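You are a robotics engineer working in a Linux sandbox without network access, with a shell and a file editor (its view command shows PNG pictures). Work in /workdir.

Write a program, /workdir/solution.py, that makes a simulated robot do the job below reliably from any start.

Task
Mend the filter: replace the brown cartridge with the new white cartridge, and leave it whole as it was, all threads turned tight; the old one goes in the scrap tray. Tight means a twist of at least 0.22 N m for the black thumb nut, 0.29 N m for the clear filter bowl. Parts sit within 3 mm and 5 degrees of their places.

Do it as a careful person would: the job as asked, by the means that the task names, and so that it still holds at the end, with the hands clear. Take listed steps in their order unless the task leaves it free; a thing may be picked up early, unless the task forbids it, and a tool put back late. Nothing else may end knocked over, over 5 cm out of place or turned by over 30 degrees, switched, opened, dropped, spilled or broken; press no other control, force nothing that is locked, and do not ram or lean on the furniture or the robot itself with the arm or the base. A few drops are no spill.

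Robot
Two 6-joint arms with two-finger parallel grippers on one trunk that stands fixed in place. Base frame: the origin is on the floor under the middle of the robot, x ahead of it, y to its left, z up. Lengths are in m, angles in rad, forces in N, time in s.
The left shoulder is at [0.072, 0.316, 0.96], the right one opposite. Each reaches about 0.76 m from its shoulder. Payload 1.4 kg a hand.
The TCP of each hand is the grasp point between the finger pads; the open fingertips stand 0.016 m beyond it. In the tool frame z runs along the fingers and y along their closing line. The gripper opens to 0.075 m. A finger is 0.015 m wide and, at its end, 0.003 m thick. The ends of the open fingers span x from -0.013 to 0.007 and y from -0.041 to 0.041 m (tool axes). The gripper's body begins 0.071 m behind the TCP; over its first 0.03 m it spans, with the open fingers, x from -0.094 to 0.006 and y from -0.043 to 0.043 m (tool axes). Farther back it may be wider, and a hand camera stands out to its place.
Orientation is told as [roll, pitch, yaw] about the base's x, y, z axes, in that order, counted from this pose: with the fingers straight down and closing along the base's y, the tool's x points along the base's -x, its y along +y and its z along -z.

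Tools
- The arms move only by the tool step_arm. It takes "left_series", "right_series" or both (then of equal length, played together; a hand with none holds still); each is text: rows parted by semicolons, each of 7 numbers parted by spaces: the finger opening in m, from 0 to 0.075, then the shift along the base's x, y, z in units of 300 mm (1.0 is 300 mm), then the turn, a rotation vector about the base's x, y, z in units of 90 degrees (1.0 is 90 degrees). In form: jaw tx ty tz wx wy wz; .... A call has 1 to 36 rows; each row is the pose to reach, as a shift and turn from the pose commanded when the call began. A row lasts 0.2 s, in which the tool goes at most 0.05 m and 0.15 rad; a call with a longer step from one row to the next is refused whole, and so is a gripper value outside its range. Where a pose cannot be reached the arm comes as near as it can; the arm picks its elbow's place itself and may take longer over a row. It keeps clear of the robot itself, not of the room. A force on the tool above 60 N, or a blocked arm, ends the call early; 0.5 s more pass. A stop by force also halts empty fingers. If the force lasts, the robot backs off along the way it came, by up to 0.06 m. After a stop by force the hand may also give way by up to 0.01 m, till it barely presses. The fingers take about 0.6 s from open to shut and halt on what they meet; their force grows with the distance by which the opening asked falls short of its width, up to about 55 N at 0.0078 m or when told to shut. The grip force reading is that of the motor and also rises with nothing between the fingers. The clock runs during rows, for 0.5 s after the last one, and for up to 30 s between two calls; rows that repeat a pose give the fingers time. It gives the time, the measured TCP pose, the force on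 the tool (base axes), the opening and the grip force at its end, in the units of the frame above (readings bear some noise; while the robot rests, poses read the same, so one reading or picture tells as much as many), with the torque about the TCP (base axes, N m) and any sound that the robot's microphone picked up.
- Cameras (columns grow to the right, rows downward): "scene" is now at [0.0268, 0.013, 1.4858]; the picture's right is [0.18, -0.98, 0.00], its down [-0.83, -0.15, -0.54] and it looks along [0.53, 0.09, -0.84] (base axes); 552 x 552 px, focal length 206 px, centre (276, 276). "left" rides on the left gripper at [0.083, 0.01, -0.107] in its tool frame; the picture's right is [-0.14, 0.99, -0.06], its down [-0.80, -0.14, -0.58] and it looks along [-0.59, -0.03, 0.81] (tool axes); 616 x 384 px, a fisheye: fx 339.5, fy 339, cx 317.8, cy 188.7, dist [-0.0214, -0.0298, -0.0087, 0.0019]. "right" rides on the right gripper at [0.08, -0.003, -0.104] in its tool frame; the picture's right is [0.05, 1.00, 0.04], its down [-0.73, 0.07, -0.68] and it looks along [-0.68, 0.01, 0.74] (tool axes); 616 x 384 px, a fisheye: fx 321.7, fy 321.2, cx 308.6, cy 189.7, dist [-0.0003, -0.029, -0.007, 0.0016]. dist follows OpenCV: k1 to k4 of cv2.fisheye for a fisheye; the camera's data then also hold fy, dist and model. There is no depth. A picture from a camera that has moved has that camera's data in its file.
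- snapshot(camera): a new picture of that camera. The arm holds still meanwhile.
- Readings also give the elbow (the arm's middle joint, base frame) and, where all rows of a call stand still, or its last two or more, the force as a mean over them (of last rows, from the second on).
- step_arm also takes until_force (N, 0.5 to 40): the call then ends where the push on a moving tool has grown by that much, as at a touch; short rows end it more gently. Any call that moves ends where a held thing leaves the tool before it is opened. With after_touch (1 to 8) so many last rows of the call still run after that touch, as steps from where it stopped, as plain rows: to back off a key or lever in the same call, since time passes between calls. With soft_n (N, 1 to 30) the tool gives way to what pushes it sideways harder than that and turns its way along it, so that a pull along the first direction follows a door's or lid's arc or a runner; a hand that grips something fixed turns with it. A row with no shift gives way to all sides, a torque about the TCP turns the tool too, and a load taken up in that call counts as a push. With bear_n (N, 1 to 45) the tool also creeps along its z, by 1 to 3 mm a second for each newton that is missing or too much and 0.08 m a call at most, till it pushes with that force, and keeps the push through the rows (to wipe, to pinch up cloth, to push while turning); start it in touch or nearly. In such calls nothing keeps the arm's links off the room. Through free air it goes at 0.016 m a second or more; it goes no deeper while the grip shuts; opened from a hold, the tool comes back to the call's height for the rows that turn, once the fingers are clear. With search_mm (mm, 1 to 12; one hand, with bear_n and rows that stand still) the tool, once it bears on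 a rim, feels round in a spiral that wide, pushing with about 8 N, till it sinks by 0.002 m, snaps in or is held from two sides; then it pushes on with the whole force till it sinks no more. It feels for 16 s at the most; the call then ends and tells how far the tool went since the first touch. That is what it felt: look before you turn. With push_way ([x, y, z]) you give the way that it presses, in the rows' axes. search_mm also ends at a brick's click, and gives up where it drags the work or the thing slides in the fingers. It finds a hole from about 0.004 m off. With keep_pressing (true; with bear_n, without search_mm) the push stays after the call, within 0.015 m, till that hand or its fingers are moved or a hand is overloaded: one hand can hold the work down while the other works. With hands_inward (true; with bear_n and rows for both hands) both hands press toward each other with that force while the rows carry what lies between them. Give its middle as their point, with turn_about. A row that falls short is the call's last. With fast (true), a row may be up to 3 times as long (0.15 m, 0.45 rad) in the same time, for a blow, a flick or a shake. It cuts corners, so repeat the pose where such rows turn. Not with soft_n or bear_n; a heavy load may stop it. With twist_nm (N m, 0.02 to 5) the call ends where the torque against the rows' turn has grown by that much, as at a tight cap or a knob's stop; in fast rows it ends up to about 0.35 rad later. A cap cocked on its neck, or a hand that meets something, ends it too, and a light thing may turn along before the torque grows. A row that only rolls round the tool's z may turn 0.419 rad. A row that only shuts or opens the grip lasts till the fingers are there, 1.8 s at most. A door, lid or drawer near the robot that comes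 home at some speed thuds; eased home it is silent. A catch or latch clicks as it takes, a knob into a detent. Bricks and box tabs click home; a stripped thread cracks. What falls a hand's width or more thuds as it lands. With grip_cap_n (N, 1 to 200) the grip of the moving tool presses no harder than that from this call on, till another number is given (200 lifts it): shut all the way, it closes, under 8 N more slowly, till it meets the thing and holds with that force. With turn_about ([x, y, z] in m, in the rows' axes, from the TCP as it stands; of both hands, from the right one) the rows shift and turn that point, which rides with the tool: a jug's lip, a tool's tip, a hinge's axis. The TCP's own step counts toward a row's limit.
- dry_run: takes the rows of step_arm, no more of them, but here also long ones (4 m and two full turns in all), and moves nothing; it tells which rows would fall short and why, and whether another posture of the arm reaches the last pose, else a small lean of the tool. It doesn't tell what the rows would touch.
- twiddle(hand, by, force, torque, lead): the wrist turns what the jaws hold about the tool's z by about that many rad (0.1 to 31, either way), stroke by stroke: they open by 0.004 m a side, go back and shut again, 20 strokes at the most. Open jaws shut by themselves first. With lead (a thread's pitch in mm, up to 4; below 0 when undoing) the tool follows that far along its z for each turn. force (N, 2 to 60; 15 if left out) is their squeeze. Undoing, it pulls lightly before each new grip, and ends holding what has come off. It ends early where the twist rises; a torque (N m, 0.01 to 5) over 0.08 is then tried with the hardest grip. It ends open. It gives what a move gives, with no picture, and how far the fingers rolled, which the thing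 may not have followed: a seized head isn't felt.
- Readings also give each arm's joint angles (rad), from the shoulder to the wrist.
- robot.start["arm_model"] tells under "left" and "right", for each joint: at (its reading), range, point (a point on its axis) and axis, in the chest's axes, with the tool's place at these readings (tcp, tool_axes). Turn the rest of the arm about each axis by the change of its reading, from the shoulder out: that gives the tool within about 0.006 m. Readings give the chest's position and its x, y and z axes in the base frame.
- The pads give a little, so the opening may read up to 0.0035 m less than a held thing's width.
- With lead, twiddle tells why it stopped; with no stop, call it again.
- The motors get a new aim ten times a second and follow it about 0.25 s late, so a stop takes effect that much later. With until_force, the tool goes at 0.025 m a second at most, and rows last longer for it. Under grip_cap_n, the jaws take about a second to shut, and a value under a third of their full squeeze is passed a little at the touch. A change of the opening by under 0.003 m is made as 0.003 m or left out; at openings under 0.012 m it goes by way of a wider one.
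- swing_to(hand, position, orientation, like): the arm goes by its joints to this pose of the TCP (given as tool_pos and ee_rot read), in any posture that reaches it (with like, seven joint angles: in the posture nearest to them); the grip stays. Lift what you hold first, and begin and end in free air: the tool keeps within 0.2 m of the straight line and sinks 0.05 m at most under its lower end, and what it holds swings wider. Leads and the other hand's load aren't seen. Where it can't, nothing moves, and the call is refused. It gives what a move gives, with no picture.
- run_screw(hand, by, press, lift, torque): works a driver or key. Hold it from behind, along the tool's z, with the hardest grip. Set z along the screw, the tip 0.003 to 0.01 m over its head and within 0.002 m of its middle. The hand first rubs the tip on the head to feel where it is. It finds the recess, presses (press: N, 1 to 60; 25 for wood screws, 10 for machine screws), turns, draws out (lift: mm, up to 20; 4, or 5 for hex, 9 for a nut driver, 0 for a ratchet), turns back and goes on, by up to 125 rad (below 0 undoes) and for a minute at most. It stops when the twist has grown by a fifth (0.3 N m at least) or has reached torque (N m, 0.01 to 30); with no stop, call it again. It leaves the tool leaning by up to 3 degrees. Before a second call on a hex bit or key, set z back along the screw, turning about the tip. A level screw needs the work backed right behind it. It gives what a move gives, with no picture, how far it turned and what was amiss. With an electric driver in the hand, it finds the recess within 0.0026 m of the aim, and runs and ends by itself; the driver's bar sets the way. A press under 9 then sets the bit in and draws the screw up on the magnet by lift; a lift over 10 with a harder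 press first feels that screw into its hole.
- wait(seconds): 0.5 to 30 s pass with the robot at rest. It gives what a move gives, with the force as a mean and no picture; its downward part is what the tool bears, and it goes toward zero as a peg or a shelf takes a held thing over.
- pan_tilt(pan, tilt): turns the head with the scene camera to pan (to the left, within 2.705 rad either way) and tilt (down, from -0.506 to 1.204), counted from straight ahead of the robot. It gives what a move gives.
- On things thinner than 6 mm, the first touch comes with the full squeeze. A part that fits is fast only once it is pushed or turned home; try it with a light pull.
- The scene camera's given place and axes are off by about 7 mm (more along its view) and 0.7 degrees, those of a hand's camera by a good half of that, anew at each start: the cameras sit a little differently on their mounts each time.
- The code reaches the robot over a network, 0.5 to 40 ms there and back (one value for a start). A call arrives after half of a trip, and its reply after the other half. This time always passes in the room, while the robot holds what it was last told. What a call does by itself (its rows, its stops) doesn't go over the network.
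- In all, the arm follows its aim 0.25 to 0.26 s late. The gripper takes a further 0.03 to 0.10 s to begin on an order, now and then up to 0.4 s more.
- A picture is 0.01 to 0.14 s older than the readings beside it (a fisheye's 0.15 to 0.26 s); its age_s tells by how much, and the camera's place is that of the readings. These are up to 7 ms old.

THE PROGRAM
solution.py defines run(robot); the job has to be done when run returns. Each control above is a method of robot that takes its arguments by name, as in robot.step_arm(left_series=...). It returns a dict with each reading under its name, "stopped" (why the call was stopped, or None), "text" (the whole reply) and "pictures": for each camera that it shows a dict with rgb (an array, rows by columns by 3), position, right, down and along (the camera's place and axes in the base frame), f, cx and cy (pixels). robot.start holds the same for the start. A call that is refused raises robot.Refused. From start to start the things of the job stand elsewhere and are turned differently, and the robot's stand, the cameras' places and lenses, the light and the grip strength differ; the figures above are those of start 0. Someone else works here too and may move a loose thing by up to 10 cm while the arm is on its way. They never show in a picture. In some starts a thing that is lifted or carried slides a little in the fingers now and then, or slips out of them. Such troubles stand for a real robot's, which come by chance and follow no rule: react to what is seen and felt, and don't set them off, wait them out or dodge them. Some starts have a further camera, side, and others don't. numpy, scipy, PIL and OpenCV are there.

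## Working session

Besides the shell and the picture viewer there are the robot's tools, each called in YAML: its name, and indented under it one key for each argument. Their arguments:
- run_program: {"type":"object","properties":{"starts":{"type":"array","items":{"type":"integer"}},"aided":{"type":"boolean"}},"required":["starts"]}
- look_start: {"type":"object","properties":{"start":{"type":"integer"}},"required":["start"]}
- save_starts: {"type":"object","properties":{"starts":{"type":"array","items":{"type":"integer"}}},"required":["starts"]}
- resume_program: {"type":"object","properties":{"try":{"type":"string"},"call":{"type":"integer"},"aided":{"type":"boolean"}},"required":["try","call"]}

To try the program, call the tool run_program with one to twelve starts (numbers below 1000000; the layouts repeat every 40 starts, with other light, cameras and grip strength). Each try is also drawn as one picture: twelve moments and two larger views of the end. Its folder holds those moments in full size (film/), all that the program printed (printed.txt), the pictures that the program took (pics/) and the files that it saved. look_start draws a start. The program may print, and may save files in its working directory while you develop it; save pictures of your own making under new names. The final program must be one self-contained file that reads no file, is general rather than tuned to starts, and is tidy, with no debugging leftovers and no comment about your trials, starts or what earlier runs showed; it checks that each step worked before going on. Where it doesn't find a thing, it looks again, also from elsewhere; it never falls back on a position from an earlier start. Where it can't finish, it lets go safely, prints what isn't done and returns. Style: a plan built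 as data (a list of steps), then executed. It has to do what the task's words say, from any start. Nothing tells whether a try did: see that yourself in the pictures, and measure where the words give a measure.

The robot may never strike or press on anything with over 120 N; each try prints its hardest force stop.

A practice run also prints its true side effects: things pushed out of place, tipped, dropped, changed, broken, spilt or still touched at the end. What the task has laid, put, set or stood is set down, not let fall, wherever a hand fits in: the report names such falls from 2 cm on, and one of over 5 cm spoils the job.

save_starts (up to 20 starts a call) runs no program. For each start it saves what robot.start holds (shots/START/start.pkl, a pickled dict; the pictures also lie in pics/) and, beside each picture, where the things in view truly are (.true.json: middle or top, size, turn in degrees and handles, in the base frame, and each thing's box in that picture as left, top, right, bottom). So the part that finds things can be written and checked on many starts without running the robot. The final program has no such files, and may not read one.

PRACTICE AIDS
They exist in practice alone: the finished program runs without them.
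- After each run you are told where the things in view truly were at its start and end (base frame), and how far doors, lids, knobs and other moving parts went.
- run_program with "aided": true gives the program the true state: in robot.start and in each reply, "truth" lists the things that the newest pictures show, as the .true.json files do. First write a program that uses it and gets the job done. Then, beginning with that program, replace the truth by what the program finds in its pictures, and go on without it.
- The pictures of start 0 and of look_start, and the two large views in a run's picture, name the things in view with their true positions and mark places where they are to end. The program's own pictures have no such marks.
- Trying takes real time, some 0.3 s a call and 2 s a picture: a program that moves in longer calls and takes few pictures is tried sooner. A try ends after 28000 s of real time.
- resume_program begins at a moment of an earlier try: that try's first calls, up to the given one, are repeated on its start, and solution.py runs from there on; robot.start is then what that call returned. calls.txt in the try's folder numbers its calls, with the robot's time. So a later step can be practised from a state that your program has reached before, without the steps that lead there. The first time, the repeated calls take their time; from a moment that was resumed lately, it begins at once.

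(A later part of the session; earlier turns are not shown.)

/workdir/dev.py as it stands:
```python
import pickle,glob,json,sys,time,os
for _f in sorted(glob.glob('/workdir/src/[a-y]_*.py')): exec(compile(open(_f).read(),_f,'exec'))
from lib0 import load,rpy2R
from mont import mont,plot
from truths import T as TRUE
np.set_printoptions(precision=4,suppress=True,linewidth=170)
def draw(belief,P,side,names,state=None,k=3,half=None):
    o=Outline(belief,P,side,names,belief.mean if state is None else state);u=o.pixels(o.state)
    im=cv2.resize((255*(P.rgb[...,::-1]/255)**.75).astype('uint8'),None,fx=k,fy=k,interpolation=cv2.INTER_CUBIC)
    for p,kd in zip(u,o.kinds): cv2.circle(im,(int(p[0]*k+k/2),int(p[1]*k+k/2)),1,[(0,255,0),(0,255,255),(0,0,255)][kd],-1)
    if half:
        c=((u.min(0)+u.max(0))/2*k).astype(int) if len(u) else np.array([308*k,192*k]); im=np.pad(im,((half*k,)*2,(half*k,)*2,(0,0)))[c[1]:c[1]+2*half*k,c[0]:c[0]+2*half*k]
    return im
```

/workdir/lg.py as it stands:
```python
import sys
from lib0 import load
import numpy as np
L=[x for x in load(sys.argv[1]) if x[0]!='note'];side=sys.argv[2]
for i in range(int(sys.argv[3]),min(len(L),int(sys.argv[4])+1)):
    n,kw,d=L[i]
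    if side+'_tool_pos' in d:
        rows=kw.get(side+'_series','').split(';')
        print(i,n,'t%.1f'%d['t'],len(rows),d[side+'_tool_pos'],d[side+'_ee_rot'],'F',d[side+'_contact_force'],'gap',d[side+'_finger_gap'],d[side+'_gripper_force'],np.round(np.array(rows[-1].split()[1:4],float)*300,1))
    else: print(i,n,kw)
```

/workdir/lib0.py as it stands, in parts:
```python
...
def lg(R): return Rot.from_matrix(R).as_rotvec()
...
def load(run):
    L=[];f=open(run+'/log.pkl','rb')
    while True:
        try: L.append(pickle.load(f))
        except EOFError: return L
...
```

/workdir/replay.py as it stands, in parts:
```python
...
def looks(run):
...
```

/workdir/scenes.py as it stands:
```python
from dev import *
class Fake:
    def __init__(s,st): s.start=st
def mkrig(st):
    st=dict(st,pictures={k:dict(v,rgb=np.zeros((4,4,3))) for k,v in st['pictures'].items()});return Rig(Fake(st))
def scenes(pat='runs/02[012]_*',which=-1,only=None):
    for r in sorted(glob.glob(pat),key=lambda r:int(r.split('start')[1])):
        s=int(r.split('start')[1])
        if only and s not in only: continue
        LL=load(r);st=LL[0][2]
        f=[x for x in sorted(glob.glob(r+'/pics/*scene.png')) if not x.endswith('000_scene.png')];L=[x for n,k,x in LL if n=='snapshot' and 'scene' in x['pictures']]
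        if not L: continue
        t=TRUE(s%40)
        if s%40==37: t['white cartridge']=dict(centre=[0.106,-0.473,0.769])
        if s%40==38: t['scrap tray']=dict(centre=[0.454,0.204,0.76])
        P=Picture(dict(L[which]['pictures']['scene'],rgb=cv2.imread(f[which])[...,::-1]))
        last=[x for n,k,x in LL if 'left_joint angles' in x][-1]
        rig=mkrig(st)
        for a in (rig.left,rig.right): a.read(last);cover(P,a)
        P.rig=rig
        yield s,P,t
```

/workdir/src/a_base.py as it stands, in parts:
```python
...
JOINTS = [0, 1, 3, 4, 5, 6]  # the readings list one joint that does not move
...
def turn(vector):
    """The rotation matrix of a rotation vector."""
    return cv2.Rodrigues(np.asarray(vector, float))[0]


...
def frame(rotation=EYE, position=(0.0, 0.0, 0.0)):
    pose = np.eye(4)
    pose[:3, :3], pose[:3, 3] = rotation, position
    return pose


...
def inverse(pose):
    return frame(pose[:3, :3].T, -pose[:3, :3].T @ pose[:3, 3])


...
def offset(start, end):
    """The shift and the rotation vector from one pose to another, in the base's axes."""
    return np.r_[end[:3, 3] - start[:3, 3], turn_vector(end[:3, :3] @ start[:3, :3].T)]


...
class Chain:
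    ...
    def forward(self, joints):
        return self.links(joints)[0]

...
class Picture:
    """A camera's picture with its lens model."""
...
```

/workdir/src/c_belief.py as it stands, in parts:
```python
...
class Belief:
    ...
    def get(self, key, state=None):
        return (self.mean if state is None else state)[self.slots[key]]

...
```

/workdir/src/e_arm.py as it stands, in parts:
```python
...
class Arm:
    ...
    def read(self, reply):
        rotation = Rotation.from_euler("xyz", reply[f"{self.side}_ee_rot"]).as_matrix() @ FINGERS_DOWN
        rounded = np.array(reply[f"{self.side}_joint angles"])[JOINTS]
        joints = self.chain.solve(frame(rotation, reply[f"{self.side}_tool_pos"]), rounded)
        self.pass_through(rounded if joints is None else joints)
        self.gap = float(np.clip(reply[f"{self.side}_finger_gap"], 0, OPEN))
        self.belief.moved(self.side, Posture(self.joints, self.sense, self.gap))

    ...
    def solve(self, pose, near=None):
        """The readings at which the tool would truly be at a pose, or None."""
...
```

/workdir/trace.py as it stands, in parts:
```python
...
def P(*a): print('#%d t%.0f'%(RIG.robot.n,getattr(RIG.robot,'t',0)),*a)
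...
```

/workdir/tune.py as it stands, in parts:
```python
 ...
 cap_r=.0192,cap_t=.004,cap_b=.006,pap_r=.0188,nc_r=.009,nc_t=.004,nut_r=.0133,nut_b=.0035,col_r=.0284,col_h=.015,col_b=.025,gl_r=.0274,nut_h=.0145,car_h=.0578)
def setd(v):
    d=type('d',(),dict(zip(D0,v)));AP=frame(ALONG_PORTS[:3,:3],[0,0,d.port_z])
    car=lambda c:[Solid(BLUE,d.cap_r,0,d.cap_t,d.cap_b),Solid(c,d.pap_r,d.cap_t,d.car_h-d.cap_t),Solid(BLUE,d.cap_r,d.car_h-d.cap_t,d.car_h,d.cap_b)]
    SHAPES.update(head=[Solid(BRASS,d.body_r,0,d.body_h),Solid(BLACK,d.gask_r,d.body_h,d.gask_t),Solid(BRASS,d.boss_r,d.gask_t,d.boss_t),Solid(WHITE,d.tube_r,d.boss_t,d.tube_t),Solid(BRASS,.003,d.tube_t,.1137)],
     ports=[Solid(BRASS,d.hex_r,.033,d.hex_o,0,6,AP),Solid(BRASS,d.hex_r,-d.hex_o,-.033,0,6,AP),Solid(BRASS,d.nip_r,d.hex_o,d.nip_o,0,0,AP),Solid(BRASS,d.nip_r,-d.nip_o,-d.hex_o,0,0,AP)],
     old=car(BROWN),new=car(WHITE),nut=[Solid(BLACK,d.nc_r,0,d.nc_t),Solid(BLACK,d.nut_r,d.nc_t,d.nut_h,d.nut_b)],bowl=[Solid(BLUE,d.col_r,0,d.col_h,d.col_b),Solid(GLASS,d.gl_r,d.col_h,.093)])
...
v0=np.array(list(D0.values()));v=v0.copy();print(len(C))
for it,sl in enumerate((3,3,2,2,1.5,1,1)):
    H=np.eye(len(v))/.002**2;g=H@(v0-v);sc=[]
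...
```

```bash
cd /workdir && python - <<'E'
s=open('tune.py').read()
a=s.index('D0=');b=s.index('def setd')
s=s[:a]+'''D0=dict(body_r=.0342,body_h=.0325,gask_r=.027,gask_t=.0333,boss_r=.022,boss_t=.044,tube_r=.0045,tube_t=.101,hex_r=.018,hex_o=.0485,nip_r=.0122,nip_o=.0645,port_z=.016,
 cap_r=.0192,cap_t=.0053,cap_b=.007,pap_r=.0192,nc_r=.0095,nc_t=.004,nut_r=.0133,nut_b=.004,col_r=.0283,col_h=.015,col_b=.0245,gl_r=.0278,nut_h=.014,car_h=.058)
'''+s[b:]
s=s.replace('(3,3,2,2,1.5,1,1)','(3,1.5,1)')
open('tune.py','w').write(s)
E
OMP_NUM_THREADS=1 nohup python tune.py runs/024_start23 > v/t1.txt 2>&1 &
sleep 5; cat > jl.py <<'E'
from scenes import *
L=[x for x in load(sys.argv[1]) if x[0]!='note'];side=sys.argv[2];rig=mkrig(L[0][2]);arm=getattr(rig,side);cmd=arm.chain.forward(arm.joints);aim=arm.joints
for i,(n,kw,d) in enumerate(L):
    if side+'_tool_pos' not in d: continue
    q0=arm.joints;arm.read(d)
    if side+'_series' in kw:
        v=np.array(kw[side+'_series'].split(';')[-1].split(),float);cmd=frame(turn(v[4:]*np.pi/2)@cmd[:3,:3],cmd[:3,3]+v[1:4]*.3);aim=arm.chain.solve(cmd,arm.joints)
    if d.get('stopped'): cmd=arm.chain.forward(arm.joints)
    if int(sys.argv[3])<=i<=int(sys.argv[4]): print(i,'q3 %.2f'%q0[2],'aim-q0',np.round((aim-q0)*1e3).astype(int),'moved',np.round((arm.joints-q0)*1e3,1),'lag',np.round((aim-arm.joints)*1e3,1))
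E
python jl.py runs/024_start23 right 172 196
```

```text
172 q3 0.93 aim-q0 [-13  43  27 -47  22 -22] moved [-10.5  20.4  22.7 -33.3  12.7 -13.5] lag [ -2.7  22.6   4.  -14.    9.   -8.9]
173 q3 0.95 aim-q0 [ 12  24  -8  -1 -18   2] moved [  5.3  -0.4  -0.7   0.2 -11.7  -0.6] lag [ 6.3 24.8 -7.1 -1.6 -6.4  2.4]
176 q3 0.95 aim-q0 [   8   89 -142   95   24   -1] moved [  1.4  54.5 -99.9  70.7  10.7  -1.6] lag [  6.8  34.7 -41.8  23.8  13.1   0.9]
177 q3 0.85 aim-q0 [  2  39 -46  28   4   2] moved [ -0.7  12.8 -23.2  19.1   0.7   1. ] lag [  2.8  25.8 -22.6   8.7   3.    1.3]
178 q3 0.83 aim-q0 [  8   4  -9 -21   3   1] moved [  4.5   0.1  -1.6 -10.8   1.7   1.4] lag [  3.4   3.7  -7.5 -10.2   1.3  -0.1]
179 q3 0.83 aim-q0 [-10   4  -7  17   0   0] moved [-5.8  0.   0.  11.2 -2.  -1.2] lag [-3.9  3.7 -7.1  5.5  2.   1.2]
180 q3 0.83 aim-q0 [  1   4  -7 -21   2   1] moved [ 1.2  1.5 -3.9  2.6  0.4 -0.5] lag [ -0.5   2.2  -3.2 -23.7   1.5   1.7]
181 q3 0.82 aim-q0 [ -1 -20  10 -28   2   2] moved [  0.1  -3.4   5.8 -14.1   0.5   0.6] lag [ -0.6 -16.4   4.  -13.6   1.    1.1]
184 q3 0.83 aim-q0 [-17  62 -95  73 -26  -2] moved [-11.9  41.  -73.8  62.7 -15.6  -0.2] lag [ -4.6  21.2 -21.6   9.8 -10.3  -1.7]
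185 q3 0.75 aim-q0 [  8 -24   6  -3   4  -2] moved [ 4.5 -1.5  4.2 -1.4  0.7 -0.8] lag [  3.1 -22.9   2.   -1.6   3.5  -1.3]
186 q3 0.76 aim-q0 [ -6 -25 -11  -2   4  -1] moved [-5.7  0.1 -0.2 -0.  -0.5 -0.5] lag [ -0.6 -25.4 -11.1  -1.6   4.   -0.7]
187 q3 0.76 aim-q0 [  9 -28 -11  -2   4  -1] moved [ 5.3 -3.1  5.5 -4.1  2.   1.2] lag [  4.1 -24.8 -16.6   2.5   2.   -1.8]
188 q3 0.76 aim-q0 [  0 -26 -30  15   2  -2] moved [-0.6  0.2 -0.5  0.7  1.5 -0.3] lag [  0.8 -26.3 -29.6  14.4   0.4  -1.4]
189 q3 0.76 aim-q0 [  1 -28 -33  16   0  -1] moved [ -2.4   0.4 -25.1  15.4  -3.4  -1.8] lag [  3.2 -27.9  -7.7   0.9   3.8   0.3]
192 q3 0.74 aim-q0 [ 13 -47  71 -61  28  -2] moved [  5.9  -9.3  60.1 -46.9  15.1   1.5] lag [  7.6 -38.   10.8 -14.4  13.1  -3.6]
193 q3 0.80 aim-q0 [  9 -42  14  -2   3  -4] moved [  0.9 -14.   18.3  -1.5  -1.8   0.6] lag [  8.  -28.   -4.5  -0.5   4.7  -4.2]
194 q3 0.82 aim-q0 [  9  24 -34  11   5 -14] moved [ 2.6  3.1 -3.1  0.2  0.3 -8.8] lag [  6.3  20.8 -31.2  10.8   4.4  -4.9]
195 q3 0.81 aim-q0 [  1  -4 -35  12   4  18] moved [ -1.4  -1.7 -10.8   2.9   0.7  10.2] lag [  2.7  -2.7 -24.3   9.1   3.8   7.4]
```

```bash
cd /workdir && cat > x1.py <<'E'
from scenes import *
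L=[x for x in load('runs/024_start23') if x[0]!='note'];rig=mkrig(L[0][2]);arm=rig.right
for i in list(range(176,182))+list(range(184,190))+[100,101,102]:
    d=L[i][2]
    if 'right_tool_pos' not in d: continue
    arm.read(d);q=np.array(d['right_joint angles'])[JOINTS];print(i,q,np.round((arm.joints-q)*1e3,1),np.array(d['left_joint angles'])[JOINTS][:3])
E
python x1.py
```

```text
176 [1.068 0.935 0.857 0.574 1.792 0.253] [ 0.9  3.7 -6.   2.7 -0.7 -1.3] [-0.192 -0.672  2.435]
177 [1.068 0.951 0.831 0.595 1.792 0.253] [ 0.2  0.5 -3.2  0.7 -0.  -0.3] [-0.192 -0.672  2.435]
178 [1.072 0.949 0.829 0.583 1.792 0.253] [ 0.7  2.6 -2.9  1.9  1.7  1.1] [-0.192 -0.672  2.435]
179 [1.066 0.949 0.831 0.593 1.792 0.253] [ 0.9  2.6 -4.9  3.1 -0.3 -0.1] [-0.192 -0.672  2.435]
180 [1.068 0.949 0.831 0.593 1.792 0.253] [ 0.1  4.1 -8.8  5.7  0.2 -0.6] [-0.192 -0.672  2.435]
181 [1.068 0.948 0.831 0.585 1.792 0.253] [ 0.2  1.7 -3.  -0.4  0.6 -0. ] [-0.192 -0.672  2.435]
184 [1.056 0.988 0.763 0.641 1.777 0.253] [ 0.2  2.8 -8.8  6.3  0.1 -0.2] [-0.192 -0.672  2.435]
185 [1.061 0.986 0.766 0.642 1.778 0.253] [-0.3  3.3 -7.6  3.9 -0.3 -1. ] [-0.192 -0.672  2.435]
186 [1.056 0.984 0.766 0.642 1.778 0.251] [-1.   5.4 -7.7  3.9 -0.8  0.5] [-0.192 -0.672  2.435]
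187 [1.059 0.984 0.766 0.642 1.778 0.253] [ 1.3  2.3 -2.2 -0.2  1.3 -0.3] [-0.192 -0.672  2.435]
188 [1.059 0.984 0.766 0.642 1.778 0.251] [ 0.7  2.5 -2.7  0.5  2.8  1.4] [-0.192 -0.672  2.435]
189 [1.058 0.984 0.744 0.654 1.778 0.251] [-0.7  2.9 -5.8  3.8 -0.6 -0.4] [-0.192 -0.672  2.435]
100 [0.808 0.991 1.438 0.079 1.339 1.791] [ 0.8  0.7 -0.9  0.5 -0.5  0.7] [0.077 0.281 1.953]
102 [0.808 0.991 1.438 0.079 1.339 1.792] [ 0.6  1.3 -3.6  4.5 -1.  -0.8] [0.075 0.281 1.944]
```

```bash
cd /workdir && cat > x1.py <<'E'
from scenes import *
L=[x for x in load('runs/024_start23') if x[0]!='note'];rig=mkrig(L[0][2]);E={}
for n,kw,d in L:
    if 'right_tool_pos' in d: rig.left.read(d);rig.right.read(d);last=d
    if n=='snapshot' and kw['camera']!='scene':
        s=kw['camera'];arm=getattr(rig,s);P=Picture(dict(d['pictures'][s],rgb=np.zeros((4,4,3))));q=np.array(last[s+'_joint angles'])[JOINTS]
        E.setdefault(s,[]).append([offset(rig.belief.mounts[s],inverse(arm.chain.forward(j))@P.pose) for j in(q,arm.joints)])
for s in E: print(s,np.std(E[s],0)*1e3,np.mean(E[s],0)*1e3)
q=np.array([d['left_joint angles'] for n,kw,d in L if 'left_joint angles' in d])
print(np.unique(q[:,5])[20:60])
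E
python x1.py
```

```text
left [[0.2241 0.2955 0.2214 0.838  0.8041 0.9108]
 [0.1913 0.1724 0.168  0.7437 0.6684 0.6113]] [[-0.5603  0.2955 -0.0067 -0.9939  0.764   0.9873]
 [-0.3525  0.234   0.0751 -0.7494  0.7237  1.0673]]
right [[0.256  0.3355 0.2661 1.0523 0.6621 0.5932]
 [0.1512 0.1682 0.1709 0.6226 0.6732 0.6545]] [[-0.2075  0.3221 -0.0557  0.7588 -1.1822  0.4246]
 [-0.1432  0.1363 -0.2116  0.6567 -0.9778  0.2527]]
[1.531 1.532 1.536 1.539 1.543 1.55  1.559 1.56  1.564 1.566 1.567 1.569 1.574 1.576 1.578 1.58  1.599 1.6   1.682 1.691]
```

```bash
cd /workdir && cat v/t1.txt
```

```text
100
0 0.6282389053513814 0.47975389153358505
1 0.6587064318599206 0.5204646743217549
2 0.6592847087353608 0.525791376950084
body_r 34.2 -> 34.35 +-0.05; body_h 32.5 -> 33.84 +-0.11; gask_r 27.0 -> 27.02 +-0.05; gask_t 33.3 -> 33.78 +-0.12; boss_r 22.0 -> 22.25 +-0.06; boss_t 44.0 -> 45.66 +-0.14; tube_r 4.5 -> 5.32 +-0.07; tube_t 101.0 -> 102.10 +-0.15; hex_r 18.0 -> 17.91 +-0.04; hex_o 48.5 -> 48.39 +-0.07; nip_r 12.2 -> 12.14 +-0.06; nip_o 64.5 -> 64.39 +-0.08; port_z 16.0 -> 16.62 +-0.13; cap_r 19.2 -> 19.38 +-0.03; cap_t 5.3 -> 5.00 +-0.03; cap_b 7.0 -> 6.94 +-0.09; pap_r 19.2 -> 19.36 +-0.03; nc_r 9.5 -> 8.87 +-0.21; nc_t 4.0 -> 3.91 +-0.10; nut_r 13.3 -> 13.26 +-0.03; nut_b 4.0 -> 3.97 +-0.08; col_r 28.3 -> 28.35 +-0.05; col_h 15.0 -> 14.88 +-0.13; col_b 24.5 -> 24.48 +-0.05; gl_r 27.8 -> 27.85 +-0.06; nut_h 14.0 -> 14.37 +-0.11; car_h 58.0 -> 58.34 +-0.08; 
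```

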